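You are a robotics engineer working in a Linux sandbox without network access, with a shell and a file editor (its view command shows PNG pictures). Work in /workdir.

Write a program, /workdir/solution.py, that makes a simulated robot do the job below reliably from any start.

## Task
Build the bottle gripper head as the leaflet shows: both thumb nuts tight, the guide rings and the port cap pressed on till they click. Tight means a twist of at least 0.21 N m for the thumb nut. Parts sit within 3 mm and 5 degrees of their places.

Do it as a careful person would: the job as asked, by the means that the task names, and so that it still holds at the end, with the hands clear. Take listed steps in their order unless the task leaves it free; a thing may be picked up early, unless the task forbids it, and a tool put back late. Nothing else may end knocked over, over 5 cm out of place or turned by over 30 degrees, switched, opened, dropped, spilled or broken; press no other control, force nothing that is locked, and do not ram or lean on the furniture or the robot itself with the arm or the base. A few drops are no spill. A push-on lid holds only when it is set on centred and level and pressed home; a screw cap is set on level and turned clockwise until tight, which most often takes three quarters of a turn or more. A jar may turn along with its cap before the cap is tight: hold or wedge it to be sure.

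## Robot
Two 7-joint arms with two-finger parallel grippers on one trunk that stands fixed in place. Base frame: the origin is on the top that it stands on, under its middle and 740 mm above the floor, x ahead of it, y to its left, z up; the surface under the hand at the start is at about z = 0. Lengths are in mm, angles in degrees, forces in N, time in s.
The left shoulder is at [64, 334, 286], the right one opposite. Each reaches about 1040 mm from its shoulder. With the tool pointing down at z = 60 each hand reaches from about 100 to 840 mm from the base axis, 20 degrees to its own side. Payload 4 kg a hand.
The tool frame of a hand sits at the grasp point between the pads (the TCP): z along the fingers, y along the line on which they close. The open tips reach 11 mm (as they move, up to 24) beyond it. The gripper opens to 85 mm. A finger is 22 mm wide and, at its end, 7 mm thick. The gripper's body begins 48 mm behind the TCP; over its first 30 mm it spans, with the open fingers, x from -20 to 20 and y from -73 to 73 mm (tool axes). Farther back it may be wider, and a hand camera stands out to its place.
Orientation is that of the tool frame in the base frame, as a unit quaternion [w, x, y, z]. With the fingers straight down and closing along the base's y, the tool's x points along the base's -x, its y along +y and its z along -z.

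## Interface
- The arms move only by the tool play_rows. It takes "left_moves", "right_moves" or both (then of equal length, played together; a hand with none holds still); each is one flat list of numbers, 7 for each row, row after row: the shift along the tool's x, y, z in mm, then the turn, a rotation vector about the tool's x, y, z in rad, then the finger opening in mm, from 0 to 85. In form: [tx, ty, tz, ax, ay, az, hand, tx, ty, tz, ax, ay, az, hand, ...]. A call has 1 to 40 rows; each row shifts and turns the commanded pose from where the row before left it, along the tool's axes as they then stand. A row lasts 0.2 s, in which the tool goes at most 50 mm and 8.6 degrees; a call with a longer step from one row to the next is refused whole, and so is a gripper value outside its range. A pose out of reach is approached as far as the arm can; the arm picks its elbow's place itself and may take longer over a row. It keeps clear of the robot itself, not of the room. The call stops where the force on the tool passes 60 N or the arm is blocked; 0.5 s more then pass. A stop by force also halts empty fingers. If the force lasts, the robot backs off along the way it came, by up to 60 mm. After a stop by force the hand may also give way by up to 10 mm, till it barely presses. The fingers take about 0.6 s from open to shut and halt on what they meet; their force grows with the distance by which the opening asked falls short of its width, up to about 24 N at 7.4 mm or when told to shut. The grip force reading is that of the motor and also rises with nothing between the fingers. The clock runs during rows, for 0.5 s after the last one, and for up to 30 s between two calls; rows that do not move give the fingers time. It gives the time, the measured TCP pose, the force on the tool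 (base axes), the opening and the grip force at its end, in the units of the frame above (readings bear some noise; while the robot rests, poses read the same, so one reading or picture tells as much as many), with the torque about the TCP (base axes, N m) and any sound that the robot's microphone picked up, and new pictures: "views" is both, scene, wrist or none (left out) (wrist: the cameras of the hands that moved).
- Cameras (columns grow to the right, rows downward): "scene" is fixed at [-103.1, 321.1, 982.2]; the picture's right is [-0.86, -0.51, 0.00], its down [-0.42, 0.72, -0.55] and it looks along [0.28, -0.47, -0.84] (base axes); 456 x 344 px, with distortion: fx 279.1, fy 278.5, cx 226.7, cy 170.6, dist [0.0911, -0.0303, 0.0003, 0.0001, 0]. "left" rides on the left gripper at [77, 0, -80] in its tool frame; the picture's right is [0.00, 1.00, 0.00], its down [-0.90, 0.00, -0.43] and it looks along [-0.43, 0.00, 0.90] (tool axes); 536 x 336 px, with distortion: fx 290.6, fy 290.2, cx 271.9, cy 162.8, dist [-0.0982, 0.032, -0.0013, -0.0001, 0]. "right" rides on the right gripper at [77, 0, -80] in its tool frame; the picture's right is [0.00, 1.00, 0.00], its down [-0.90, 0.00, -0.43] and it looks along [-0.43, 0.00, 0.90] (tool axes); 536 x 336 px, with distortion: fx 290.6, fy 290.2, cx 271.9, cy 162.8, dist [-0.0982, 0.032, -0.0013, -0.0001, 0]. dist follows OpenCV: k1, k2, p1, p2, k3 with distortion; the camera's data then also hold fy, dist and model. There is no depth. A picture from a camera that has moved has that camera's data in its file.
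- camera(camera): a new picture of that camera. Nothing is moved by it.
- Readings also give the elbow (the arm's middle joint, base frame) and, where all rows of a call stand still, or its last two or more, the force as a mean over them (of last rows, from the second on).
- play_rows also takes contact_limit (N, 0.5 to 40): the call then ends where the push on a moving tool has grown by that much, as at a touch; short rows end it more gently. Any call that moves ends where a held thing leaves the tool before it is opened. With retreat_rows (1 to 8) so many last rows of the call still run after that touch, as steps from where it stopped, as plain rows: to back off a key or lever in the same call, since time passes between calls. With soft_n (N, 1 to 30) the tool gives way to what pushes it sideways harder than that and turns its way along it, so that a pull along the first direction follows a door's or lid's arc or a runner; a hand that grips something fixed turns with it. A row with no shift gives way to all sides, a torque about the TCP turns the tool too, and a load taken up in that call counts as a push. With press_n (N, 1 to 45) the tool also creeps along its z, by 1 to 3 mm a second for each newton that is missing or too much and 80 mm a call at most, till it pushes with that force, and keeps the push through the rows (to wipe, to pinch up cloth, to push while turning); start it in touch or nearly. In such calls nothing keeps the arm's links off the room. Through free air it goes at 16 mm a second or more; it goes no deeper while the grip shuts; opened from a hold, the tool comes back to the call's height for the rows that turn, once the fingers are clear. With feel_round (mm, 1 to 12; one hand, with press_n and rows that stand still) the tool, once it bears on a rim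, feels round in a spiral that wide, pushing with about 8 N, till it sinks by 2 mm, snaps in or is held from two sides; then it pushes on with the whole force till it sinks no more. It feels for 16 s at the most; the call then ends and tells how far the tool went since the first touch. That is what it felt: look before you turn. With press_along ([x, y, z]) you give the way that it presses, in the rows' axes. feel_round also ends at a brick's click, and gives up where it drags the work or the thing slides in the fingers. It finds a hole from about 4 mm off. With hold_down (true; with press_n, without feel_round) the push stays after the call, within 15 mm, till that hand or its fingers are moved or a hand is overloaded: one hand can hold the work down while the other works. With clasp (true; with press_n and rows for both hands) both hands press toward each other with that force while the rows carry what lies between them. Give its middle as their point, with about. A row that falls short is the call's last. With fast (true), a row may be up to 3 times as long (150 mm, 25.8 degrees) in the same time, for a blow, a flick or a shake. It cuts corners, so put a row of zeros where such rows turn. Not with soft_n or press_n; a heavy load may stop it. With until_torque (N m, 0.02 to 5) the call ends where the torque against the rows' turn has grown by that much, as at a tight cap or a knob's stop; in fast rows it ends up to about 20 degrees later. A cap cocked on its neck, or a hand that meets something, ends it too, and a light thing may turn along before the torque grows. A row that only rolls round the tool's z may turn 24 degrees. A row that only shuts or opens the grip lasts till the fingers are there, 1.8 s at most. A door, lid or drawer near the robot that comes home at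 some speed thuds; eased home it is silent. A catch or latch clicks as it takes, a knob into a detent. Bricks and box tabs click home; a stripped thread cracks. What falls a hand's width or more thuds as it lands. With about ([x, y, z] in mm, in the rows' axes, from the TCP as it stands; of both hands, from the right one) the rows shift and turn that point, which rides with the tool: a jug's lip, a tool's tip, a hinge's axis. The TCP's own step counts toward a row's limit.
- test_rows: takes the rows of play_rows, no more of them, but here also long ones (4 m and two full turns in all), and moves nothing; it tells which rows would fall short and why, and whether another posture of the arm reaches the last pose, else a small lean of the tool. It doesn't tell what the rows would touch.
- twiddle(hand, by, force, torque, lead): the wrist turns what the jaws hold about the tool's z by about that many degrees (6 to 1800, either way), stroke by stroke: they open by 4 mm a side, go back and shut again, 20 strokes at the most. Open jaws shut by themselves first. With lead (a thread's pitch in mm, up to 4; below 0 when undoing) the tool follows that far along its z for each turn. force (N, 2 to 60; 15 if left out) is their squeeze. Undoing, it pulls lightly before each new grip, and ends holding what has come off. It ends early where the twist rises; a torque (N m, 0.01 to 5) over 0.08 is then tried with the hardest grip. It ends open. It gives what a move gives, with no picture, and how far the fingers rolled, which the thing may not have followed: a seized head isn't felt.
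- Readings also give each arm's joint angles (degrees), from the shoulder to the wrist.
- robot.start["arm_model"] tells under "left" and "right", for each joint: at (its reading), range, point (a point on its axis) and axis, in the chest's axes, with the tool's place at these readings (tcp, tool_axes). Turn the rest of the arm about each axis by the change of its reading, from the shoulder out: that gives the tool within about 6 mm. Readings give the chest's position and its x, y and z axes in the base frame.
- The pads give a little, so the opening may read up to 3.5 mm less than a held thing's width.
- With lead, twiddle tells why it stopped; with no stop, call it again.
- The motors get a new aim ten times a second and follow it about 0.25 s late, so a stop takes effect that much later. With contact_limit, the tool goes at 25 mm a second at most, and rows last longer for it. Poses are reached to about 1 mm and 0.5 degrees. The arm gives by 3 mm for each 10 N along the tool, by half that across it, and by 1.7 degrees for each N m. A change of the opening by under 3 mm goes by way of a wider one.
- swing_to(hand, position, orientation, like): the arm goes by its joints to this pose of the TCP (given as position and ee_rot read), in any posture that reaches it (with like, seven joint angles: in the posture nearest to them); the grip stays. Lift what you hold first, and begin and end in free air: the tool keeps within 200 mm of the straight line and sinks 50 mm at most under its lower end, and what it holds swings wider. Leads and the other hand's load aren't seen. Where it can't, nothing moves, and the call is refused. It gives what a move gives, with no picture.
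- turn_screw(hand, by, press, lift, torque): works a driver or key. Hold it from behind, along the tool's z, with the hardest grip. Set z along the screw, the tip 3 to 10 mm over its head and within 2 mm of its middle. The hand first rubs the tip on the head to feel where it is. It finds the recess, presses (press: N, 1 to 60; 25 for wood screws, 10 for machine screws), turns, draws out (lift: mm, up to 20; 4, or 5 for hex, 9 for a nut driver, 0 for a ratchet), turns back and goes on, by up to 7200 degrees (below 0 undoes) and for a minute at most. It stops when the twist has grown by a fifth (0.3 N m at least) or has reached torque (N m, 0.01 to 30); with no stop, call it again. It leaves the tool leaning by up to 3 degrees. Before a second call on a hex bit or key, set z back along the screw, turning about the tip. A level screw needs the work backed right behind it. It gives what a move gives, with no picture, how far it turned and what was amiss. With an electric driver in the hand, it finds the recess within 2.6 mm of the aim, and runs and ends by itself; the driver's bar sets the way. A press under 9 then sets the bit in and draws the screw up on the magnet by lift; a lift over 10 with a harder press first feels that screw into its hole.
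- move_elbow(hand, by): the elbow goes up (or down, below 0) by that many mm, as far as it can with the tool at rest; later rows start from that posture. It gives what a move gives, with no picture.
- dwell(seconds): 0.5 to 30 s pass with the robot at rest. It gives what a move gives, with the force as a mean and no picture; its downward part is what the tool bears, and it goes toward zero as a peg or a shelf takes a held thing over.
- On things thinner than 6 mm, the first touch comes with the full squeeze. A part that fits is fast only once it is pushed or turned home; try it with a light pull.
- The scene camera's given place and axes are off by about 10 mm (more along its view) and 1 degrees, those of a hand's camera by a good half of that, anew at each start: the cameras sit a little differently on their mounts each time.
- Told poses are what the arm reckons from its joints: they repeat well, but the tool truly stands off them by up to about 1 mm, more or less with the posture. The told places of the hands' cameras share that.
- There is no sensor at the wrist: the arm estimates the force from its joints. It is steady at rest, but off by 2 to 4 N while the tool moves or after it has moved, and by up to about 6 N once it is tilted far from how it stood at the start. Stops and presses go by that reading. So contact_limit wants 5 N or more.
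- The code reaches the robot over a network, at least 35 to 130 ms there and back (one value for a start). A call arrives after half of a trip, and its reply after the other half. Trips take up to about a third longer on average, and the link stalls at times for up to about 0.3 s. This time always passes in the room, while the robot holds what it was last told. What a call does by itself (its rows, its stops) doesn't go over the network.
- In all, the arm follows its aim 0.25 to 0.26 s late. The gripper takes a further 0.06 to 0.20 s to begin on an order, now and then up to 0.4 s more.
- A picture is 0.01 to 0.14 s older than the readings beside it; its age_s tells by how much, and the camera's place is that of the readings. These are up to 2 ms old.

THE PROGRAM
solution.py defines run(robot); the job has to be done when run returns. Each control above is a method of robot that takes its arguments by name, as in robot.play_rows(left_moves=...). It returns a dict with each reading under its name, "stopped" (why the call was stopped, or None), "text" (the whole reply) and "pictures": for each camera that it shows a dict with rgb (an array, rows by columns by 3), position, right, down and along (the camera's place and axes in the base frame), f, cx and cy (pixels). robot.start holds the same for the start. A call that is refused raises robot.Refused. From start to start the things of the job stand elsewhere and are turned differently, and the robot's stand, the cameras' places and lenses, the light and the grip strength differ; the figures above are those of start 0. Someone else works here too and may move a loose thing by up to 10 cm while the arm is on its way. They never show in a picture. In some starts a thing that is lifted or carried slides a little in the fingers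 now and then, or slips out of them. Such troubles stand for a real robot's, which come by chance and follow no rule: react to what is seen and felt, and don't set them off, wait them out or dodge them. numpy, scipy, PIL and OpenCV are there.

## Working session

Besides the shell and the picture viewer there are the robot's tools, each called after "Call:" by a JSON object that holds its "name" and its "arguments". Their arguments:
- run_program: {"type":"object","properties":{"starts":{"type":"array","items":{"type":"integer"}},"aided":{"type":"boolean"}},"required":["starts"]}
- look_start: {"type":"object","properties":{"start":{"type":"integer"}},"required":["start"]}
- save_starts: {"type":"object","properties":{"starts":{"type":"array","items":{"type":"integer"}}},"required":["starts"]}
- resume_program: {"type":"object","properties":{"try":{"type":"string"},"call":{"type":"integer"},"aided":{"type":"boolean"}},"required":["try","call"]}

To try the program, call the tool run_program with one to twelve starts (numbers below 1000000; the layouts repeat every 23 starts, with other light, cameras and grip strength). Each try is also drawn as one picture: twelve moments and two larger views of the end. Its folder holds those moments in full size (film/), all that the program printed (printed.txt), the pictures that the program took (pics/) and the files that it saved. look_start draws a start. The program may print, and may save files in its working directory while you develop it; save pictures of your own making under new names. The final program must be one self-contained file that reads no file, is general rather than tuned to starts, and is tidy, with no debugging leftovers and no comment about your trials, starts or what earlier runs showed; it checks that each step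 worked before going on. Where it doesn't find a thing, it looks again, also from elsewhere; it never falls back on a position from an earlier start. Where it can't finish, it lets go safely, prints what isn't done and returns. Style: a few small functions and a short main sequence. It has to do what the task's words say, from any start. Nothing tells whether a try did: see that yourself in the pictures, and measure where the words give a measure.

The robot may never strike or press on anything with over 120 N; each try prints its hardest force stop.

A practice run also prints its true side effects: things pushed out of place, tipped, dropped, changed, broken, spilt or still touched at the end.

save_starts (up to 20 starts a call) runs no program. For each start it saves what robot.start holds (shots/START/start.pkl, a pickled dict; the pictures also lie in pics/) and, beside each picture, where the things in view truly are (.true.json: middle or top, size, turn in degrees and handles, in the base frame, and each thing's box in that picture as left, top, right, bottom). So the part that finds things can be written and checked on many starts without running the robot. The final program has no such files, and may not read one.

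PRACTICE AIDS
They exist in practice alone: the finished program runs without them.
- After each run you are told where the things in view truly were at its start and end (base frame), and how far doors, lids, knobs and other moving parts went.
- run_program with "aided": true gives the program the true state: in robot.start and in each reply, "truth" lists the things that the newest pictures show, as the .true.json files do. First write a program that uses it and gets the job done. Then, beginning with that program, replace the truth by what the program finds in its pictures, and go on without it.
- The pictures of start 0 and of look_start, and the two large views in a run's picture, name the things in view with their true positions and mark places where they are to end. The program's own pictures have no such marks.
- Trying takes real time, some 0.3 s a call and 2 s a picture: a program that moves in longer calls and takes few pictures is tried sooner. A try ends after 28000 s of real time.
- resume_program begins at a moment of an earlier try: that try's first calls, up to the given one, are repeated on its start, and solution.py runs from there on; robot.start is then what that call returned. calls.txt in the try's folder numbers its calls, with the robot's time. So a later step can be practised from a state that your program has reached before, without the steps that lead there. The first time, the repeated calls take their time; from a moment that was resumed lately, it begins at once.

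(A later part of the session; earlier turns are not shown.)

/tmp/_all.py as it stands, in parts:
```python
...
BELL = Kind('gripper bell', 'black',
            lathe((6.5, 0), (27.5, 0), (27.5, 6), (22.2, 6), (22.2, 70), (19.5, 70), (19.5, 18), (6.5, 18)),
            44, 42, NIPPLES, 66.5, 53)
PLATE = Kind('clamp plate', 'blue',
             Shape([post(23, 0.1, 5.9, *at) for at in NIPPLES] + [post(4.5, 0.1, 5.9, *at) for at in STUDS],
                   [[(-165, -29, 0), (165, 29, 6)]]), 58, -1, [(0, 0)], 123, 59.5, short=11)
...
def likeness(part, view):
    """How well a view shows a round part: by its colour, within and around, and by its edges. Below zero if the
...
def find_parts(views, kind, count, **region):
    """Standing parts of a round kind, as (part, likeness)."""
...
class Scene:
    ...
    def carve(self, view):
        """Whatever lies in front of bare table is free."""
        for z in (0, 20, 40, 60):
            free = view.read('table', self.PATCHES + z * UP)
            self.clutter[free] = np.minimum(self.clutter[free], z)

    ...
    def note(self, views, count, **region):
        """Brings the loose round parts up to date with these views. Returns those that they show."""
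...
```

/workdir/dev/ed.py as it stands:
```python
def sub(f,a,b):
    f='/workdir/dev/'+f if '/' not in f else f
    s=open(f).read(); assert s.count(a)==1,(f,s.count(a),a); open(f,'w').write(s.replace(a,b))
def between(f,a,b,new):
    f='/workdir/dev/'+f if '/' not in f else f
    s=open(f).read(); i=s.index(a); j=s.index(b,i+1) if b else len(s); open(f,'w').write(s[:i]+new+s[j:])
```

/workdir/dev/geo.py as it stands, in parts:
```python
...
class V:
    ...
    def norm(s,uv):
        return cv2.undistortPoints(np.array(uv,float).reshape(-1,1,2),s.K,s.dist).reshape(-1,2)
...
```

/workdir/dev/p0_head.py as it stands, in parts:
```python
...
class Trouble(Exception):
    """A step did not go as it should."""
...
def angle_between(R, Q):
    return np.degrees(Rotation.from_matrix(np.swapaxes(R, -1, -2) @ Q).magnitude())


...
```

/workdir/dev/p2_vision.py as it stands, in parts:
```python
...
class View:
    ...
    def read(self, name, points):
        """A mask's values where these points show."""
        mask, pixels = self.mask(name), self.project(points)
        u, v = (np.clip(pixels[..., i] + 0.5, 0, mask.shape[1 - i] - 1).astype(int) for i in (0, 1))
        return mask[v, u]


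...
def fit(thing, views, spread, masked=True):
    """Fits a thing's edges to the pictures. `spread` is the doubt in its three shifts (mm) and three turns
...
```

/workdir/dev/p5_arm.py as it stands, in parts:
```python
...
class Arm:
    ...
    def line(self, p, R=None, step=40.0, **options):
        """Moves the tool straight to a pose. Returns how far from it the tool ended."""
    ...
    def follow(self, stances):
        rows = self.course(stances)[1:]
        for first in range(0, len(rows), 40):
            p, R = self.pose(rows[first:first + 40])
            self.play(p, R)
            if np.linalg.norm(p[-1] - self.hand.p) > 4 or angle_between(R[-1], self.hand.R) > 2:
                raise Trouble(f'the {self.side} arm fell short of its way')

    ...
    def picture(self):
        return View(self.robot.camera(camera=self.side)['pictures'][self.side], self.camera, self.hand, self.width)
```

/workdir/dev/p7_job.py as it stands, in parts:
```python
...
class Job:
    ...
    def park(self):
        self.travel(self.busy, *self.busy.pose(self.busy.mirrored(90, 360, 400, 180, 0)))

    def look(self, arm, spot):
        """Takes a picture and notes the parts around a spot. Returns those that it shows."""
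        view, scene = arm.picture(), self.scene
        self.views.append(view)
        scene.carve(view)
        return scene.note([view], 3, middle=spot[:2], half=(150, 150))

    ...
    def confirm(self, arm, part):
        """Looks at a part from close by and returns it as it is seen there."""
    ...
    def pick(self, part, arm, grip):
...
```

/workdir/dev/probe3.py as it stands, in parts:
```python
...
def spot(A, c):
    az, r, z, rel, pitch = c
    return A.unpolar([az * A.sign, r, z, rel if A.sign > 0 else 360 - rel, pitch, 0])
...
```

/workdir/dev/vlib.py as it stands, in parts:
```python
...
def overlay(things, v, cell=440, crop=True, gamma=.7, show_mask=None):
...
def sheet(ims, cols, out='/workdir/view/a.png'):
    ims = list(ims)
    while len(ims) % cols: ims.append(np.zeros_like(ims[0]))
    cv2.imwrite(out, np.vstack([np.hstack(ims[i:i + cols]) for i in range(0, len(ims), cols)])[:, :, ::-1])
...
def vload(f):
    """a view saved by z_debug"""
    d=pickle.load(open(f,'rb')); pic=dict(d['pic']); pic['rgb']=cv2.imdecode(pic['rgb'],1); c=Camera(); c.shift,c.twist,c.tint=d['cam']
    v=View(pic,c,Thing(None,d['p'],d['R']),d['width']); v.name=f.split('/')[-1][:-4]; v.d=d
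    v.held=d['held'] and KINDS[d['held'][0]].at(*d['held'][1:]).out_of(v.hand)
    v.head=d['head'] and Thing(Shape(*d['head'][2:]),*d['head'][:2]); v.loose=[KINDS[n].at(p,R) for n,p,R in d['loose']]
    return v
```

```bash
cd /workdir && cat dev/p7_job.py dev/z_debug.py dev/vlib.py dev/fake.py dev/build.sh dev/ed.py
```

```text
# ---------------------------------------------------------------- choosing grips

MARGIN, HOVER = 10.0, 70.0
SLIDES = (0, 0), (50, 0), (-50, 0), (0, 22), (0, -22)


def grips(part, plain):
    """Ways to hold a part, as (cost, the part in the tool frame). The plain ones are central and lean little."""
    kind, found = part.kind, []
    offsets = {PLATE: [(41, 0), (-41, 0)], GUIDE: [(7.5, 0), (-7.5, 0), (0, 19.2), (0, -19.2)]}.get(kind, [(7.5, 0), (-7.5, 0)])
    for pitch in (0, 7, -7, 14, -14, 22, -22) + (() if plain else (33, -33, 45, -45)):
        R, lean = facing(0, pitch).T, np.radians(pitch)
        height = max(kind.grip, 1.2 - max(part.p[2], 0)) + 11 * abs(np.sin(lean))
        for extra, (x, y) in enumerate([(np.clip(pitch / 2, -5, 5), 0)] + ([] if plain else offsets)):
            if kind is PLATE or height - x * np.tan(lean) < kind.height - 4:
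                tips = tip_reach(kind.width - 2 * abs(y)) * UP
                found.append(((pitch / 20) ** 2 + min(extra, 1), kind.at(tips - R @ [x, y, height], R)))
    return found


def grip_width(grip):
    """The opening of a grip: across the part, or, off its middle, across its wall."""
    return grip.kind.width - 2 * abs(grip.p[1])


def levelled(part):
    """A part's pose without its roll."""
    yaw, nose, _ = Rotation.from_matrix(part.R).as_euler('ZYX', degrees=True)
    return part.at(part.p, turn('ZY', yaw, nose))


def hand_poses(grip, goal, spins):
    """The tool poses that have a gripped part at `goal`, spun about its axis by each of `spins`."""
    R = goal.R @ turn('z', spins) @ grip.R.T
    return goal.p - R @ grip.p, R


def best_way(scene, arm, p, R, rise, slides, *fingers, **things):
    """For each tool pose: the cost of getting between it and the open, and the sideways slide that this begins
    with. `slides` are the choices, along the tool's x and y."""
    slides = np.array([unit(R @ [x, y, 0] * [1, 1, 0]) * np.hypot(x, y) + 3 * UP * bool(x or y) for x, y in slides])
    home = (arm.shoulder - p) * [1, 1, 0]
    home *= np.maximum(1 - 330 / np.linalg.norm(home, axis=1, keepdims=True), 0)
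    offsets = np.array([0.3 * slides + UP] + [slides + z * UP for z in (1, 12, 28, rise / 2, rise)]
                       + [slides + (rise + 100) * UP + share * home for share in (0.3, 0.6)])
    risks = scene.risk(arm, (p + offsets).reshape(-1, 3), np.tile(R, (offsets[..., 0, 0].size, 1, 1)), *fingers, **things)
    risks = risks.reshape(offsets.shape[:-1])
    costs = risks[:-2].mean(0) + np.minimum(risks[-2:].sum(0), 4) + 3 * (np.arange(len(slides)) > 0)[:, None]
    return costs.min(0), slides[costs.argmin(0), np.arange(len(p))]


# ---------------------------------------------------------------- the job

SURVEY = [(-25, 400, 470, 180, -45), (-55, 400, 480, 180, -15), (-45, 420, 420, 255, 0), (-20, 380, 450, 180, -15),
          (-10, 400, 430, 95, 0), (25, 330, 480, 180, -20), (65, 380, 470, 180, -8), (100, 330, 450, 130, -5)]


class Job:
    """One arm works at a time; the other waits, turned outward."""

    def __init__(self, robot):
        self.arms, self.scene, self.views = [Arm(robot, 'left'), Arm(robot, 'right')], Scene(), []
        self.busy, self.whim = None, 0.0
        self.shifted = False

    def survey(self):
        left, right = self.arms
        for arm in self.arms:
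            arm.line(arm.hand.p + [-20, 0, max(370 - arm.hand.p[2], 0)])
        right.swing(right.mirrored(*SURVEY[-1]))
        left.swing(left.mirrored(*SURVEY[0]))
        details = []
        for arm, stops in ((left, SURVEY), (right, SURVEY[::-1])):
            self.busy = arm
            for stop in stops:
                arm.follow([arm.mirrored(*stop)])
                self.views.append(arm.picture())
            details.append(calibrate(self.views[-len(stops):]))
        self.take_in(np.vstack(details))

    def take_in(self, details):
        scene = self.scene
        scene.fixed += filter(None, [find_leaflet(self.views, details)])
        views = [view.without(scene.fixed) for view in self.views]
        scene.head, share = find_manifold(views)
        if share < 0.3:
            raise Trouble('the manifold was not found')
        plate, share = find_plate(views)
        scene.loose = [plate] if share > 0.4 else []
        for view in views:
            scene.carve(view)
        scene.note(self.views, 8)

    def travel(self, arm, p, R):
        if self.busy is not arm:
            self.park()
            self.busy = arm
        arm.follow(self.scene.route(arm, p, R))

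    def park(self):
        self.travel(self.busy, *self.busy.pose(self.busy.mirrored(90, 360, 400, 180, 0)))

    def look(self, arm, spot):
        """Takes a picture and notes the parts around a spot. Returns those that it shows."""
        view, scene = arm.picture(), self.scene
        self.views.append(view)
        scene.carve(view)
        return scene.note([view], 3, middle=spot[:2], half=(150, 150))

    def best_pose(self, arm, grip, goal, rise, taken=None, sliding=False):
        """The safest way for an arm to put a gripped part at `goal`, or to take it (`taken`) from there. Returns the
        cost, the tool's pose, and the slides on the way in and on the way out."""
        p, R = hand_poses(grip, goal, grip.kind.spins)
        slides, width = SLIDES if sliding else SLIDES[:1], grip_width(grip)
        cost, way_in = best_way(self.scene, arm, p, R, rise, slides[:3], width + MARGIN, without=taken)
        way_out = way_in
        if taken:
            leaving, way_out = best_way(self.scene, arm, p, R, rise, slides, width, grip, without=taken)
            cost += leaving / 4
        cost += self.whim * RANDOM.random(len(p)) + angle_between(arm.hand.R, R) / 900
        i = cost.argmin()
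        return cost[i], Thing(None, p[i], R[i]), way_in[i], way_out[i]

    def costs(self, choices, *goal):
        """For each arm and grip, the cost of its best pose."""
        return np.array([[cost / 2 + self.best_pose(arm, grip, *goal)[0] + 0.2 * (arm is not self.busy)
                          for cost, grip in choices] for arm in self.arms])

    def free_spots(self, part, goal):
        """A few places on bare table, between a part and its goal, where the part has room."""
        scene, kind, chosen = self.scene, part.kind, []
        spots = [kind.at([x, y, max(1.2 - kind.grip, 0)], turn('z', yaw)) for x in range(160, 561, 40)
                 for y in range(-400, 401, 40) for yaw in ((0, 45, 90, 135) if kind is PLATE else (0,))]
        skins = np.array([spot.world(kind.skin) for spot in spots])
        room = np.min([thing.distance(skins) for thing in scene.fixed + scene.loose + [scene.head]], 0).min(1)
        bare = np.all([scene.clutter_at(skins + shift).max(1) == 0 for shift in [0, *circle(15, 0, 4)]], 0)
        ranks = [np.linalg.norm(spot.p - (part.p + goal.p) / 2) - 6 * min(gap, 50) for spot, gap in zip(spots, room)]
        for i in np.argsort(ranks):
            if bare[i] and room[i] > 12 and all(np.linalg.norm(spots[i].p - other.p) > 110 for other in chosen):
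                chosen.append(spots[i])
        return chosen[:5]

    def plan(self, parts, goal, rise):
        """The next move toward having one of these parts at `goal`: (part, arm, grip, spot). With a spot, the part
        is first to be set down there, for another grip. Without a goal, it is only to be moved aside."""
        options = []
        for plain, relay in ((True, False), (False, False), (False, True)):
            if min((option[0] for option in options), default=np.inf) < 3 + 2 * relay:
                break
            for part in parts:
                choices = grips(part, plain)
                taking = self.costs(choices, levelled(part), HOVER, part, not plain)
                onward = self.costs(choices, goal, rise) if goal else 0 * taking
                ways = [(taking + onward, None)] if goal and part.R[2, 2] > np.cos(np.radians(6)) else []
                for spot in self.free_spots(part, goal or part) if relay and np.isfinite(taking.min()) else ():
                    there = self.costs(choices, spot, HOVER, part)
                    ways.append((taking + there + 2 + ((there + onward).min() if goal else 0), spot))
                for costs, spot in ways:
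                    arm, choice = np.unravel_index(costs.argmin(), costs.shape)
                    options.append((costs.min(), part, self.arms[arm], choices[choice][1], spot))
        cost, *move = min(options, key=lambda option: option[0], default=[np.inf])
        return move if np.isfinite(cost) else None

    def confirm(self, arm, part):
        """Looks at a part from close by and returns it as it is seen there."""
        shown = self.look(arm, part.p)
        if part.kind is PLATE:
            plate, share = fit(part, self.views[-1:], [1.5, 1.5, 0.5, 1, 0.3, 0.5])
            if share < 0.5:
                plate, share = find_plate(self.views[-1:], middle=part.p[:2], half=(300, 300))
            shown = [plate] if share > 0.4 else []
            self.scene.loose = [other for other in self.scene.loose if other is not part] + shown
        for seen in shown:
            if seen.kind is part.kind and np.linalg.norm(seen.p - part.p) < 8 and angle_between(seen.R, part.R) < 5:
                return seen
        self.scene.loose = [other for other in self.scene.loose if other is not part]
        raise Trouble(f'a {part.kind.name} is no longer where it was seen')

    def pick(self, part, arm, grip):
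        kind, width = part.kind, grip_width(grip)
        _, hand, way_in, way_out = self.best_pose(arm, grip, levelled(part), HOVER, part, True)
        arm.opening = 85.0
        self.travel(arm, hand.p + way_in + HOVER * UP, hand.R)
        seen = self.confirm(arm, part)
        hand = hand.within(levelled(part)).out_of(levelled(seen))
        if np.isinf(self.scene.risk(arm, hand.p[None] + UP, hand.R[None], width + MARGIN, without=seen)):
            raise Trouble(f'there is no room to grip a {kind.name}')
        arm.set_fingers(width + MARGIN)
        arm.line(hand.p + (way_in if way_in.any() else HOVER / 2 * UP), hand.R, contact_limit=10)
        if arm.line(hand.p, hand.R, contact_limit=8) < 2.5:
            arm.set_fingers(0)
        if abs(arm.width - width) < 3:
            arm.held = seen.within(arm.hand)
            arm.held.p[1] = grip.p[1]
            self.scene.loose.remove(seen)
        else:
            arm.set_fingers(width + MARGIN)
        slide = way_out if arm.held else way_in
        if slide.any():
            arm.line(hand.p + slide, hand.R, contact_limit=15)
        arm.line(hand.p + slide + HOVER * UP, hand.R, step=25)
        if not arm.held:
            raise Trouble(f'the fingers did not get a {kind.name}')

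    def check_grip(self, arm, view):
        """Measures how the held part sits, in case it has slid."""
        part = arm.held.out_of(arm.hand)
        seen, share = fit(part, [view], [2, 2, 2, 2, 2, 0.5 * (part.kind is PLATE)])
        if share > 0.5 and np.abs(seen.world(part.kind.skin) - part.world(part.kind.skin)).max() > 3:
            arm.held = seen.within(arm.hand)

    def set_down(self, arm, spot):
        kind, part = arm.held.kind, arm.held.out_of(arm.hand)
        grip = arm.held if kind is not PLATE else levelled(part).within(arm.hand)
        drop = part.p[2] - part.world(kind.skin)[:, 2].min()
        hand = self.best_pose(arm, grip, spot, HOVER)[1]
        self.travel(arm, hand.p + HOVER * UP, hand.R)
        arm.line(hand.p + (drop + 12) * UP, hand.R)
        arm.line(hand.p, hand.R, step=4, contact_limit=8)
        self.let_go(arm)
        self.scene.loose.append(spot.at(spot.p * [1, 1, 0], spot.R))

    def let_go(self, arm):
        arm.set_fingers(arm.width + MARGIN)
        arm.line(arm.hand.p + HOVER * UP, step=25)

    def seat(self, kind, seat):
        return kind.at(self.scene.head.world(seat + kind.short * UP), self.scene.head.R)

    def measure_head(self, view):
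        head, share = fit(self.scene.head, [view], [1, 1, 0, 0, 0, 0.2])
        if share > 0.3:
            self.scene.head = head

    def insert(self, arm, seat):
        kind = arm.held.kind
        gap = kind.entry - seat[2] - kind.short
        cost, hand, *_ = self.best_pose(arm, arm.held, self.seat(kind, seat), gap + 55)
        p, R = hand.p, hand.R
        if not np.isfinite(cost):
            raise Trouble(f'a {kind.name} cannot be fitted as it is held')
        self.travel(arm, p + (gap + 55) * UP + (90 * R[:, 1] if kind is PLATE else 0), R)
        view = arm.picture()
        self.check_grip(arm, view)
        self.measure_head(view.without([arm.held.out_of(arm.hand)]))
        places, axes = hand_poses(arm.held, self.seat(kind, seat), np.arange(0, 360, 180 if kind is PLATE else 1))
        p, R = (poses[angle_between(R, axes).argmin()] for poses in (places, axes))
        for height in (30, 4, 4):
            arm.line(p + (gap + height) * UP, R)
        arm.clicked = False
        arm.line(p - 3 * UP, R, step=4, contact_limit=8)
        down = (-UP @ R).tolist()
        if arm.hand.p[2] > p[2] + 2.5:
            arm.play(rest=3, press_n=10, press_along=down, feel_round=3)
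            arm.line(arm.hand.p - (arm.hand.p[2] - p[2] + 3) * UP, step=4, contact_limit=8)
        if kind.clicks and not arm.clicked:
            arm.play(rest=8, press_n=25, press_along=down)
        if arm.hand.p[2] > p[2] + 2.5 or kind.clicks and not arm.clicked:
            arm.line(p + (gap + 55) * UP, R, step=20)
            raise Trouble(f'a {kind.name} did not go on')
        self.let_go(arm)

    def tighten(self, seat):
        """Screws a nut down in strokes about its own axis, until it twice holds against the wrist."""
        nut, spins, options = NUT.at(self.scene.head.world(seat)), np.arange(0, -720, -8), []
        for arm, (cost, grip) in itertools.product(self.arms, grips(nut, True)):
            p, R = hand_poses(grip, nut, spins)
            free = np.max([self.scene.risk(arm, p + z * UP, R, NUT.width + 12) for z in (1, HOVER)], 0) < 8
            runs = [np.argmin(np.r_[free[i:i + 40], False]) for i in range(45)]
            options.append((max(runs) - 10 * np.sqrt(cost) + 3 * (arm is self.busy), arm, grip, spins[np.argmax(runs):][:max(runs)]))
        _, arm, grip, spins = max(options, key=lambda option: option[0])
        if len(spins) < 5:
            raise Trouble('there is no room to turn a thumb nut')
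        height, holds = NUT.short, 0
        p, R = hand_poses(grip, nut, spins)
        arm.opening = NUT.width + 12.0
        self.travel(arm, p[0] + HOVER * UP, R[0])
        nut, _ = fit(nut.at(nut.p + height * UP, nut.R), [arm.picture()], [1, 1, 0, 0, 0, 0])
        p, R = hand_poses(grip, nut.at(nut.p - height * UP, nut.R), spins)
        if arm.line(p[0] + height * UP, R[0], contact_limit=8) > 3:
            raise Trouble('the fingers did not get round a thumb nut')
        for _ in range(int(2 * 360 * NUT.short / 1.25 / (spins[0] - spins[-1])) + 3):
            arm.set_fingers(0)
            heights = np.maximum(height + 1.25 * (spins - spins[0]) / 360 - 1, 0)
            reply = arm.play(p + heights[:, None] * UP, R, until_torque=0.3)
            reached = angle_between(arm.hand.R, R).argmin()
            holds = holds + 1 if reply['stopped'] else 0
            height = max(height + 1.25 * (spins[reached] - spins[0]) / 360, 1)
            arm.set_fingers(NUT.width + 12)
            if holds == 2:
                break
            arm.play((p + height * UP)[reached::-1], R[reached::-1])
        arm.line(arm.hand.p + HOVER * UP, step=25)
        if holds < 2:
            raise Trouble('a thumb nut does not get tight')

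    def fetch(self, kind, seat):
        """Ends with a part of this kind in a hand that can fit it, and returns that arm."""
        for _ in range(4):
            move = self.plan(self.scene.stock(kind), self.seat(kind, seat), kind.entry - seat[2] - kind.short + 55)
            if move is None:
                raise Trouble(f'no {kind.name} is within reach')
            part, arm, grip, spot = move
            self.pick(part, arm, grip)
            if spot is None:
                return arm
            self.set_down(arm, spot)
        raise Trouble(f'no grip on a {kind.name} suits its place')

    def mount(self, kind, seat):
        for attempt in range(6):
            self.whim = 0.7 * attempt
            try:
                self.insert(self.busy if self.busy.held else self.fetch(kind, seat), seat)
                break
            except Trouble as trouble:
                print(f'Trying again: {trouble}.')
        else:
            raise Trouble(f'a {kind.name} could not be fitted')
        if kind is NUT:
            self.tighten(seat)
        self.scene.head.shape = self.scene.head.shape.plus(kind.shape, seat)


def run(robot):
    job = Job(robot)
    steps = [(kind, seat) for kind in (RING, BELL, PLATE, NUT, LINER, GUIDE, CAP) for seat in kind.seats]
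    try:
        job.survey()
        while steps:
            job.mount(*steps[0])
            del steps[0]
    except (Trouble, robot.Refused) as trouble:
        print(f'Stopped: {trouble}. Not fitted:', ', '.join(kind.name for kind, _ in steps))
    job.park()


# ================= DEV ONLY
import pickle, time, traceback
np.set_printoptions(precision=1, suppress=True, linewidth=220)
_LOG = open('log.txt', 'w'); _S = dict(t=0, n=0, pic=0, truth=None, job=None, tag='')
def _log(*a):
    print('%6.1f' % _S['t'], *a, file=_LOG, flush=True)
def _hpr(R):
    h, p, r = Rotation.from_matrix(R * [-1, 1, -1]).as_euler('ZYX', degrees=True); return np.array([h, -p, r])
def _show(x):
    if isinstance(x, Thing): return f'<{x.kind.name if x.kind else "thing"} {x.p} {Rotation.from_matrix(x.R).as_euler("ZYX", degrees=True)}>'
    if isinstance(x, Kind): return x.name
    if isinstance(x, Arm): return x.side
    if isinstance(x, View): return 'view'
    if isinstance(x, (tuple, list)): return '(' + ', '.join(map(_show, x[:8])) + ')'
    if isinstance(x, np.ndarray) and x.shape == (3, 3): return 'hpr' + str(_hpr(x))
    if isinstance(x, np.ndarray) and x.size > 9: return 'arr'
    if isinstance(x, float): return '%.2f' % x
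    return str(x)
class _Spy:
    def __init__(s, robot): s._r = robot; s.start = robot.start; s.Refused = robot.Refused
    def __getattr__(s, name):
        def call(**kw):
            try: d = getattr(s._r, name)(**kw)
            except Exception as e: _log('REFUSED', name, repr(e)[:300]); raise
            _S['n'] += 1; _S['t'] = d.get('t', _S['t']); _S['truth'] = d.get('truth') or _S['truth']; _S['last'] = d
            if name == 'camera': return d
            side = kw.get('hand') or ('left' if 'left_moves' in kw else 'right')
            w, x, y, z = d[side + '_ee_rot']; rows = kw.get(side + '_moves', [])
            extra = [l for l in d['text'].split('\n') if l.strip() and not l.startswith(('left_', 'right_', 'chest', 't:')) and 'joints allow' not in l and 'changed by as much' not in l]
            _log('   #%d' % _S['n'], side[0], name[:5], len(rows) // 7, {k: v for k, v in kw.items() if np.isscalar(v) and k != 'hand'} or '', np.array(d[side + '_position']),
                 _hpr(Rotation.from_quat([x, y, z, w]).as_matrix()), 'w', d[side + '_grip_width'], 'F', np.array(d[side + '_ft_force']), 'Tz', d[side + '_ft_torque'][2],
                 'j3 %.0f' % d[side + '_joint angles'][2], 'STOP' if d['stopped'] else '', ' | '.join(extra)[:330])
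            return d
        return call
def _trace(cls, name):
    f = getattr(cls, name)
    def g(self, *a, **k):
        if name in ('mount', 'pick', 'insert', 'tighten', 'set_down', 'survey', 'search', 'inspect', 'recover'): _log(name.upper(), _show(a)); _S['tag'] = name
        c = time.process_time()
        try: r = f(self, *a, **k)
        except Trouble as e: _log('TROUBLE in', name, e); raise
        if name in ('plan', 'confirm', 'look', 'route'): _log('  ', name, '->', _show(r), 'cpu %.1f' % (time.process_time() - c))
        return r
    setattr(cls, name, g)
for _n in ('mount', 'pick', 'insert', 'tighten', 'set_down', 'survey', 'plan', 'confirm', 'look', 'search', 'inspect', 'recover'):
    if hasattr(Job, _n): _trace(Job, _n)
_trace(Scene, 'route')
_fit = fit
def fit(thing, views, spread, masked=True):
    r = _fit(thing, views, spread, masked)
    import sys
    who = sys._getframe(1).f_code.co_name
    if who not in ('<listcomp>', 'likeness', 'find_parts', 'calibrate', 'find_manifold', 'find_plate', 'find_leaflet'):
        _log('   fit in', who, _show(thing), 'moved', thing.local(r[0].p), Rotation.from_matrix(thing.R.T @ r[0].R).as_rotvec(degrees=True), 'share %.2f' % r[1])
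    return r
_picture = Arm.picture
def _pic(self):
    v = _picture(self); d = _S['last']; c = self.camera; _S['pic'] += 1; sc = _S['job'].scene
    name = 'v%03d' % _S['pic']; _log('   picture', name, '#%d' % _S['n'], _S['tag'])
    pic = dict(d['pictures'][self.side]); pic['rgb'] = cv2.imencode('.png', pic['rgb'])[1]
    pickle.dump(dict(pic=pic, p=self.hand.p, R=self.hand.R, width=self.width, side=self.side, truth=d.get('truth'), cam=(c.shift, c.twist, c.tint), tag=_S['tag'],
                     held=self.held and (self.held.kind.name, self.held.p, self.held.R), head=sc.head and (sc.head.p, sc.head.R, sc.head.shape.lathes, sc.head.shape.boxes),
                     loose=[(t.kind.name, t.p, t.R) for t in sc.loose], fixed=[(t.p, t.R) for t in sc.fixed[1:]]), open(name + '.pkl', 'wb'))
    return v
Arm.picture = _pic
_init = Job.__init__
def _new(self, robot): _init(self, robot); _S['job'] = self
Job.__init__ = _new
_run = run
def run(robot):
    t0 = time.time()
    try: _run(_Spy(robot))
    except Exception: _log(traceback.format_exc()); print(traceback.format_exc()[-600:])
    print('sim %.0f s, real %.0f s, cpu %.0f s, calls %d' % (_S['t'], time.time() - t0, time.process_time(), _S['n']))
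"""dev helper: loads the program's pieces and stored views"""
import glob, pickle, json, time, sys, os
_src = ''.join(open(f).read() for f in sorted(glob.glob('/workdir/dev/p[0-9]_*.py')))
open('/tmp/_all.py', 'w').write(_src)
exec(compile(_src, '/tmp/_all.py', 'exec'))
np.set_printoptions(precision=2, suppress=True, linewidth=200)
TRUTH = json.load(open('/workdir/dev/truth.json'))
def load(f, cam):
    d = pickle.load(open(f, 'rb')); v = View(d['pic'], cam, Thing(None, d['p'], d['R']), d.get('width', 85.2)); v.name = f.split('/')[-1][:-4]; v.d = d; return v
def camera_from(x):
    c = Camera(); c.shift = np.array(x[:3]); c.twist = Rotation.from_rotvec(x[3:]).as_matrix(); return c
def survey_views(k, cams=None):
    d = glob.glob(f'/workdir/runs/00[678]_start{k}')[0]; cams = cams or [Camera(), Camera()]
    return [[load(f'{d}/s{s}{i}.pkl', c) for i in range(8)] for s, c in zip('lr', cams)]
def overlay(things, v, cell=440, crop=True, gamma=.7, show_mask=None):
    uv = np.vstack([v.project(t.world(t.shape.edges(t.local(v.eye))[0])) for t in things])
    u = uv[(uv[:, 0] > 0) & (uv[:, 0] < 536) & (uv[:, 1] > 0) & (uv[:, 1] < 336)]
    if crop and len(u): c = (u.min(0) + u.max(0)) / 2; z = cell / ((u.max(0) - u.min(0)).max() + 24); size = (cell, cell)
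    else: c = np.array([268, 168]); z = cell / 536; size = (cell, int(336 * z))
    A = np.array([[z, 0, size[0] / 2 - z * c[0]], [0, z, size[1] / 2 - z * c[1]]])
    im = (255 * (v.rgb / 255.) ** gamma).astype(np.uint8)
    if show_mask: im[~v.mask(show_mask), 0] //= 2
    im = cv2.warpAffine(im, A, size, flags=cv2.INTER_CUBIC)
    for p in u: cv2.circle(im, tuple(int(round(a)) for a in A @ [*p, 1]), 1, (0, 255, 255), -1)
    cv2.putText(im, getattr(v, 'name', ''), (2, 12), 0, .45, (255, 0, 0)); return im
def sheet(ims, cols, out='/workdir/view/a.png'):
    ims = list(ims)
    while len(ims) % cols: ims.append(np.zeros_like(ims[0]))
    cv2.imwrite(out, np.vstack([np.hstack(ims[i:i + cols]) for i in range(0, len(ims), cols)])[:, :, ::-1])
KINDS={k.name:k for k in (RING,BELL,NUT,LINER,CAP,GUIDE,PLATE)}
def stored(k):
    S=pickle.load(open('/workdir/dev/cams.pkl','rb')); cams=[]
    for s in 'lr':
        c=Camera(); c.shift,c.twist,c.tint,c.pts=S[k,s]; cams.append(c)
    return cams
def hpr(R): return Rotation.from_matrix(R).as_euler('ZYX',degrees=True)
def vload(f):
    """a view saved by z_debug"""
    d=pickle.load(open(f,'rb')); pic=dict(d['pic']); pic['rgb']=cv2.imdecode(pic['rgb'],1); c=Camera(); c.shift,c.twist,c.tint=d['cam']
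    v=View(pic,c,Thing(None,d['p'],d['R']),d['width']); v.name=f.split('/')[-1][:-4]; v.d=d
    v.held=d['held'] and KINDS[d['held'][0]].at(*d['held'][1:]).out_of(v.hand)
    v.head=d['head'] and Thing(Shape(*d['head'][2:]),*d['head'][:2]); v.loose=[KINDS[n].at(p,R) for n,p,R in d['loose']]
    return v
"""kinematic stand-in robot for planner tests"""
class FakeRobot:
    class Refused(Exception): pass
    def __init__(s):
        s.start={'left_position':[456.6,-54.3,378.1],'left_ee_rot':[0,0,1,0],'left_grip_width':85.,'right_position':[435.1,-643.8,310.9],'right_ee_rot':[0,0,1,0],'right_grip_width':85.}
def job_for(k):
    import os
    job=Job(FakeRobot()); f=f'/tmp/scene{k}.pkl'
    cams=stored(k); job.views=sum(survey_views(k,cams),[])
    for a,c in zip(job.arms,cams): a.camera=c
    if os.path.exists(f):
        d=pickle.load(open(f,'rb')); sc=job.scene
        sc.head=Thing(MANIFOLD,*d['head']); sc.fixed+=[Thing(LEAFLET,*x) for x in d['leaf']]; sc.loose=[KINDS[n].at(p,R) for n,p,R in d['loose']]; sc.clutter=d['clutter']
    else:
        job.take_in(np.vstack([c.pts for c in cams])); sc=job.scene
        pickle.dump(dict(head=(sc.head.p,sc.head.R),leaf=[(t.p,t.R) for t in sc.fixed[1:]],loose=[(t.kind.name,t.p,t.R) for t in sc.loose],clutter=sc.clutter),open(f,'wb'))
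    L,R=job.arms; L.hand=Thing(None,*L.pose(L.mirrored(*SURVEY[-1]))); R.hand=Thing(None,*R.pose(R.mirrored(*SURVEY[0]))); job.busy=R
    return job
#!/bin/bash
# dev/build.sh [final] [extra files]
cd /workdir
if [ "$1" = final ]; then cat dev/p[0-9]_*.py > solution.py; else cat dev/p[0-9]_*.py dev/z_debug.py "$@" > solution.py; fi
python3 -m py_compile solution.py && wc -l solution.py
def sub(f,a,b):
    f='/workdir/dev/'+f if '/' not in f else f
    s=open(f).read(); assert s.count(a)==1,(f,s.count(a),a); open(f,'w').write(s.replace(a,b))
def between(f,a,b,new):
    f='/workdir/dev/'+f if '/' not in f else f
    s=open(f).read(); i=s.index(a); j=s.index(b,i+1) if b else len(s); open(f,'w').write(s[:i]+new+s[j:])
```

```bash
cd /workdir && cat > /tmp/a.py <<'E'
exec(open('dev/vlib.py').read())
ims=[]
for f in ['runs/018_start3/v023.pkl','runs/018_start3/v024.pkl','runs/018_start3/v026.pkl','runs/018_start1/v023.pkl','runs/018_start1/v024.pkl','runs/018_start1/v025.pkl']:
    v=vload(f)
    b=min([p for p in v.loose if p.kind is BELL],key=lambda p:np.linalg.norm(p.p-v.hand.p))
    print(f,b.p,v.hand.p,likeness(b,v),[(p.p,m) for p,m in find_parts([v],BELL,3,middle=b.p[:2],half=(150,150))])
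    ims.append(overlay([b],v,crop=False,cell=536,show_mask='black'))
sheet(ims,3)
E
python3 /tmp/a.py
```

```text
runs/018_start3/v023.pkl [ 63.97 115.35   0.  ] [ 63.8 115.2 133. ] 0.47582008438567597 [(array([ 64.74, 122.5 ,   0.  ]), np.float64(0.23780814594692656)), (array([ 27.77, -14.85,   0.  ]), np.float64(0.0817618847774562)), (array([30.93, 75.02,  0.  ]), np.float64(0.08882911998742647))]
runs/018_start3/v024.pkl [209.03 156.39   0.  ] [209.  155.9 136. ] 0.5133644002002653 [(array([ 80.62, 126.46,   0.  ]), np.float64(0.18942026983873517)), (array([209.35, 158.74,   0.  ]), np.float64(0.5961362483833048))]
runs/018_start3/v026.pkl [171.6  -55.09   0.  ] [171.2 -55.7 134.1] 0.4555227327152966 [(array([171.58, -54.72,   0.  ]), np.float64(0.46752891525944024)), (array([192.71, -62.85,   0.  ]), np.float64(0.20619179342766047)), (array([48.44, -3.48,  0.  ]), np.float64(0.20463300287785466))]
runs/018_start1/v023.pkl [264.86 419.4    0.  ] [265.4 420.  137.1] 0.4237316568386692 [(array([174.92, 397.15,   0.  ]), np.float64(0.3609494814703015)), (array([131.14, 506.11,   0.  ]), np.float64(0.7285739779472351)), (array([265.7 , 418.82,   0.  ]), np.float64(0.44197651744215455))]
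runs/018_start1/v024.pkl [131.14 506.1    0.  ] [131.3 506.  137.1] 0.4546158553998764 [(array([132.03, 506.33,   0.  ]), np.float64(0.48129720813418503)), (array([132.98, 507.88,   0.  ]), np.float64(0.49054981014592863)), (array([175.56, 397.98,   0.  ]), np.float64(0.7884408831596375))]
runs/018_start1/v025.pkl [175.54 397.97   0.  ] [177.8 396.  136.2] 0.46612550035546485 [(array([175.73, 397.56,   0.  ]), np.float64(0.471792831491541)), (array([177.63, 396.97,   0.  ]), np.float64(0.48982970900122463)), (array([135.45, 500.98,   0.  ]), np.float64(0.4632364511489868))]
```

View /workdir/view/a.png

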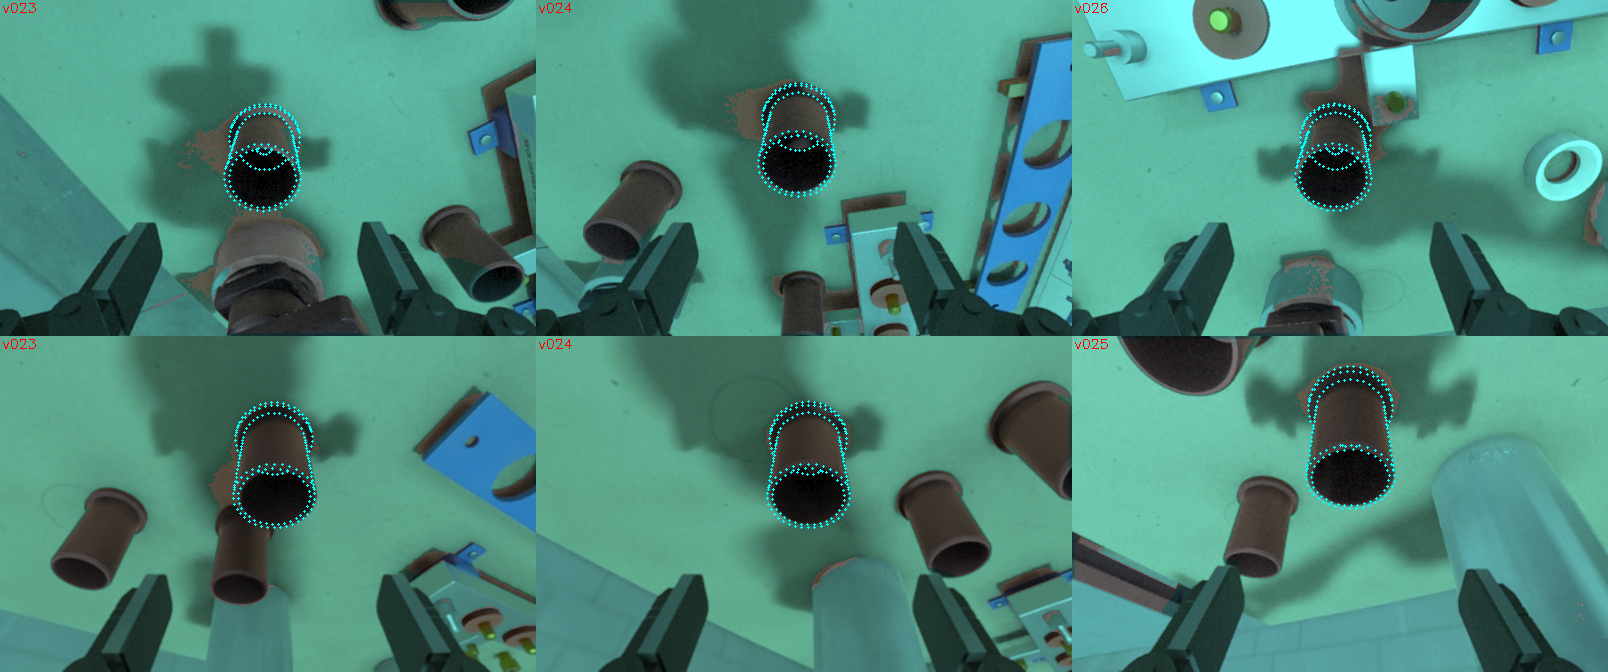

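```bash
cd /workdir && sed -n '36,100p' runs/018_start3/log.txt | cut -c1-210
```

```text
  57.3    #35 r play_ 8  [620.8 -68.9 469.4] [-155.1  -44.7   -0.5] w 85.2 F [ 0.3 -1.1 -3.4] Tz 0.05 j3 -41  
  57.3    picture v016 #36 survey
  57.3 MOUNT (buffer ring, [ 0  0 45])
  57.3    plan -> (<buffer ring [179.9 264.2   0. ] [0. 0. 0.]>, right, <buffer ring [ 3.8  0.  25.6] [180.  -7. 180.]>, None) cpu 1.0
  57.3 PICK (<buffer ring [179.9 264.2   0. ] [0. 0. 0.]>, right, <buffer ring [ 3.8  0.  25.6] [180.  -7. 180.]>)
  57.3    route -> ([ 24.6 400.4 469.4 180.3 -44.7  -0.5], [ 24.6 430.  469.4 180.3 -44.7  -0.5], [ 75.4 430.  190.  114.6   7.    0. ], [ 75.4 620.7  95.9 114.6   7.    0. ], [ 75.4 620.7  95.9 114.6   7.    0
  83.1    #37 r play_ 22  [183.6 266.2  91.6] [-170.4    6.6    0.5] w 85.2 F [-1.1 -3.1  0.8] Tz -0.07 j3 -32  
  83.1 TROUBLE in pick the right arm fell short of its way
  83.1    plan -> (<buffer ring [179.9 264.2   0. ] [0. 0. 0.]>, right, <buffer ring [ 3.8  0.  25.6] [180.  -7. 180.]>, None) cpu 1.0
  83.1 PICK (<buffer ring [179.9 264.2   0. ] [0. 0. 0.]>, right, <buffer ring [ 3.8  0.  25.6] [180.  -7. 180.]>)
  83.1    route -> ([ 75.3 625.1  91.6 114.3   6.6   0.5], [ 75.3 560.  190.  114.3   0.    0.5], [ 76.2 560.  190.   43.8   0.    0. ], [ 76.2 578.9  95.9  43.8   7.    0. ], [ 76.2 578.9  95.9  43.8   7.    0
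  87.7    #38 r play_ 15  [180.3 264.6  96.6] [119.7   7.1  -0.1] w 85.2 F [ 0.4 -2.6  0.5] Tz -0.02 j3 -16  
  87.7    picture v017 #39 pick
  87.7    look -> (<buffer ring [179.1 264.7   0. ] [0. 0. 0.]>, <buffer ring [178.4 396.9   0. ] [0. 0. 0.]>) cpu 0.1
  87.7    confirm -> <buffer ring [179.1 264.7   0. ] [0. 0. 0.]> cpu 0.1
  89.9    #40 r play_ 3  [180.5 264.1  96.5] [119.7   7.2  -0.1] w 49.2 F [-0.3 -0.7  1. ] Tz -0.01 j3 -16  
  92.1    #41 r play_ 1 {'contact_limit': 10} [178.9 265.1  60.1] [120.3   7.1  -0. ] w 49.2 F [-0.3 -1.6  0.1] Tz -0.07 j3 -17  
  94.0    #42 r play_ 1 {'contact_limit': 8} [178.7 265.1  26.5] [120.3   7.1  -0. ] w 49.2 F [-0.5  0.2  0.6] Tz -0.12 j3 -16  
  95.5    #43 r play_ 3  [178.9 265.   26.3] [119.7   7.   -0. ] w 39.6 F [ 0.3 -0.1  0. ] Tz -0.02 j3 -16  
  96.7    #44 r play_ 3  [178.5 265.5  96. ] [120.2   7.    0. ] w 39.6 F [-0.6 -1.1 -0.6] Tz -0.22 j3 -16  
  96.7 INSERT (right, [ 0  0 45])
  96.7    route -> ([ 76.3 579.6  96.   44.    7.    0. ], [ 76.3 430.  190.   44.    0.    0. ], [ 41.4 430.  190.   78.3   0.   -0. ], [ 41.4 298.2 147.8  78.3   7.   -0. ], [ 41.4 298.2 147.8  78.3   7.   -0
 100.3    #45 r play_ 15  [264.8 -99.1 149.6] [119.4   7.   -0.3] w 39.6 F [ 0.6 -1.9 -1. ] Tz -0.08 j3 -18  
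 100.3    picture v018 #46 insert
 100.3    fit in check_grip <buffer ring [265.1 -99.4 123.3] [-0.4 -0.3  0.1]> moved [-0.  -0.5  0.3] [0.4 0.5 0. ] share 0.90
 100.3    fit in measure_head <thing [ 265.2 -100.     0. ] [-90.   0.   0.]> moved [-0.1 -0.3  0. ] [0. 0. 0.] share 0.81
 101.3    #47 r play_ 1  [ 264.  -100.   121.8] [119.8   7.    0.6] w 39.6 F [-1.1 -0.9  1. ] Tz -0.12 j3 -18  
 102.0    #48 r play_ 1  [264.7 -99.5  97.9] [120.    6.8  -0.2] w 39.6 F [ 0.  -1.2  1.7] Tz -0.13 j3 -18  
 102.8    #49 r play_ 1  [264.7 -99.4  96.4] [119.5   6.7  -0.2] w 39.6 F [ 0.5 -1.7  0.4] Tz -0.06 j3 -18  
 105.4    #50 r play_ 8 {'contact_limit': 8} [265.3 -99.9  70.8] [119.6   7.2  -0.2] w 39.6 F [ 0.7 -2.   1.6] Tz -0.07 j3 -17 STOP 
 106.8    #51 r play_ 3  [ 265.3 -100.    70.7] [120.2   7.3  -0.2] w 49.6 F [ 1.9 -2.5  0.5] Tz -0.07 j3 -17  
 108.0    #52 r play_ 3  [264.6 -99.9 141. ] [120.    7.2  -0.2] w 49.6 F [-0.4  0.2 -1.8] Tz -0.2 j3 -20  
 108.0 MOUNT (buffer ring, [-82.5   0.   45. ])
 108.0    plan -> (<buffer ring [322.9 -39.3   0. ] [0. 0. 0.]>, right, <buffer ring [ 3.8  0.  25.6] [180.  -7. 180.]>, None) cpu 0.7
 108.0 PICK (<buffer ring [322.9 -39.3   0. ] [0. 0. 0.]>, right, <buffer ring [ 3.8  0.  25.6] [180.  -7. 180.]>)
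 108.0    route -> ([ 41.3 296.7 141.   78.7   7.2  -0.2], [ 41.3 296.7 190.   78.7   0.   -0.2], [ 44.1 417.7 190.  135.9   0.    0. ], [ 44.1 417.7  95.9 135.9   7.    0. ], [ 44.1 417.7  95.9 135.9   7.    0
 112.0    #53 r play_ 13  [323.  -39.2  95.2] [-180.     7.2   -0.2] w 85.2 F [ 0.1 -1.6  0.9] Tz -0.1 j3 -27  
 112.0    picture v019 #54 pick
 112.0    look -> (<buffer ring [323.2 -38.6   0. ] [0. 0. 0.]>) cpu 0.1
 112.0    confirm -> <buffer ring [323.2 -38.6   0. ] [0. 0. 0.]> cpu 0.1
 113.8    #55 r play_ 3  [322.8 -39.6  95.5] [179.9   7.2  -0.2] w 49.2 F [ 0.4 -1.7  0.4] Tz -0.07 j3 -27  
 115.8    #56 r play_ 1 {'contact_limit': 10} [322.4 -38.8  61.4] [-180.     7.2   -0.2] w 49.2 F [ 0.2 -0.5 -0.6] Tz -0.02 j3 -25  
 117.8    #57 r play_ 1 {'contact_limit': 8} [322.8 -38.3  25.2] [179.9   6.8   0.1] w 49.2 F [ 1.8 -0.6  0.9] Tz 0.01 j3 -22  
 119.2    #58 r play_ 3  [322.9 -38.7  25.3] [179.9   6.9   0.4] w 38.4 F [ 0.9 -1.1 -0.6] Tz -0.06 j3 -22  
 120.4    #59 r play_ 3  [322.3 -39.1  96.4] [179.9   7.    0. ] w 38.4 F [ 0.8 -1.  -1.1] Tz -0.07 j3 -27  
 120.4 INSERT (right, [-82.5   0.   45. ])
 120.4    route -> ([ 44.1 417.9  96.4 135.8   7.    0. ], [ 44.1 417.9 190.  135.8   7.    0. ], [ 58.2 409.2 190.  191.7   6.9   0.4], [ 58.2 409.2 146.8 191.7   6.9   0.4], [ 58.2 409.2 146.8 191.7   6.9   0
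 123.6    #60 r play_ 13  [264.9 -16.7 146.6] [-110.     7.1    0.8] w 38.4 F [-0.4 -0.6 -0.4] Tz -0.06 j3 -45  
 123.6    picture v020 #61 insert
 123.6    fit in check_grip <buffer ring [265.3 -16.6 121.3] [70.2  0.2 -0.4]> moved [0.7 0.4 1. ] [-0.1  0.5 -0. ] share 0.92
 123.6    fit in measure_head <thing [ 264.9 -100.     0. ] [-90.   0.   0.]> moved [-0.5  0.2  0. ] [ 0.  0. -0.] share 0.74
 124.5    #62 r play_ 1  [264.5 -17.7 121. ] [-110.     6.5    0.2] w 38.4 F [ 1.2 -0.4 -0.4] Tz -0.05 j3 -44  
 125.3    #63 r play_ 1  [265.  -16.6  95.9] [-110.5    7.1    0.1] w 38.4 F [ 0.6 -1.4 -2.4] Tz -0.1 j3 -41  
 126.1    #64 r play_ 1  [264.3 -17.5  95.9] [-110.     6.9    0.1] w 38.4 F [ 1.1 -0.7 -0.1] Tz -0.12 j3 -42  
 128.7    #65 r play_ 8 {'contact_limit': 8} [265.1 -17.1  70.3] [-110.     6.6    0.6] w 38.4 F [ 1.5 -3.5  1. ] Tz -0.19 j3 -39 STOP 
 130.1    #66 r play_ 3  [265.1 -17.1  70.3] [-110.     6.6    0.6] w 48.0 F [ 1.3 -3.   0.9] Tz -0.21 j3 -39  
 131.3    #67 r play_ 3  [265.  -17.  141.4] [-110.     6.4    0.7] w 48.0 F [ 0.3 -1.3 -0.1] Tz -0.14 j3 -44  
 131.3 MOUNT (buffer ring, [82.5  0.  45. ])
 131.3    plan -> (<buffer ring [178.4 396.9   0. ] [0. 0. 0.]>, right, <buffer ring [ 6.7  0.  26.6] [180. -22. 180.]>, None) cpu 0.3
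 131.3 PICK (<buffer ring [178.4 396.9   0. ] [0. 0. 0.]>, right, <buffer ring [ 6.7  0.  26.6] [180. -22. 180.]>)
 131.3    route -> ([ 58.4 407.  141.4 191.6   6.4   0.7], [ 58.4 560.  190.  191.6   0.    0.7], [ 71.6 560.  190.   78.4   0.    0. ], [ 71.6 703.   97.1  78.4  22.    0. ], [ 71.6 703.   97.1  78.4  22.    0
 138.0    #68 r play_ 24  [183.9 394.5  94.8] [149.6  21.7   0.8] w 85.2 F [-0.8 -1.9 -0.1] Tz -0.28 j3 -23  
 138.0    picture v021 #69 pick
 138.0    look -> (<buffer ring [178.8 398.    0. ] [0. 0. 0.]>) cpu 0.1
 138.0    confirm -> <buffer ring [178.8 398.    0. ] [0. 0. 0.]> cpu 0.1
```

```bash
cd /workdir && cat > /tmp/e.py <<'E'
exec(open('dev/ed.py').read())
sub('p5_arm.py',"""            if np.linalg.norm(p[-1] - self.hand.p) > 4 or angle_between(R[-1], self.hand.R) > 2:
""","""            if np.linalg.norm(p[-1] - self.hand.p) > 3 and self.line(p[-1], R[-1]) > 5 or angle_between(R[-1], self.hand.R) > 3:
""")
between('p7_job.py',"    def confirm(","    def pick(",'''    def confirm(self, arm, part):
        """Looks at a part from close by and returns it as it is seen there."""
        view = self.look(arm, part.p)
        if part.kind is PLATE:
            seen, share = fit(part, [view], [1.5, 1.5, 0.5, 1, 0.3, 0.5])
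        else:
            seen, _ = fit(part, [view], [1.5, 1.5, 0, 0, 0, 0])
            share = likeness(seen, view) + 0.2
        self.scene.loose = [other for other in self.scene.loose
                            if other.kind is not part.kind or np.linalg.norm(other.p - part.p) > part.kind.radius]
        if share < 0.5:
            raise Trouble(f'a {part.kind.name} is no longer where it was seen')
        self.scene.loose.append(seen)
        return seen

''')
sub('p7_job.py',"""Returns those that it shows.\"\"\"
        view, scene = arm.picture(), self.scene
        self.views.append(view)
        scene.carve(view)
        return scene.note([view], 3, middle=spot[:2], half=(150, 150))
""","""\"\"\"
        view, scene = arm.picture(), self.scene
        self.views.append(view)
        scene.carve(view)
        scene.note([view], 3, middle=spot[:2], half=(150, 150))
        return view
""")
sub('p7_job.py',"""            del steps[0]
""","""            del steps[0]
        job.park()
""")
sub('p7_job.py',"""in steps))
    job.park()
""","""in steps))
""")
E
python3 /tmp/e.py && sed -i 's/around a spot. """/around a spot."""/' dev/p7_job.py && dev/build.sh
```

```text
1127 solution.py
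```

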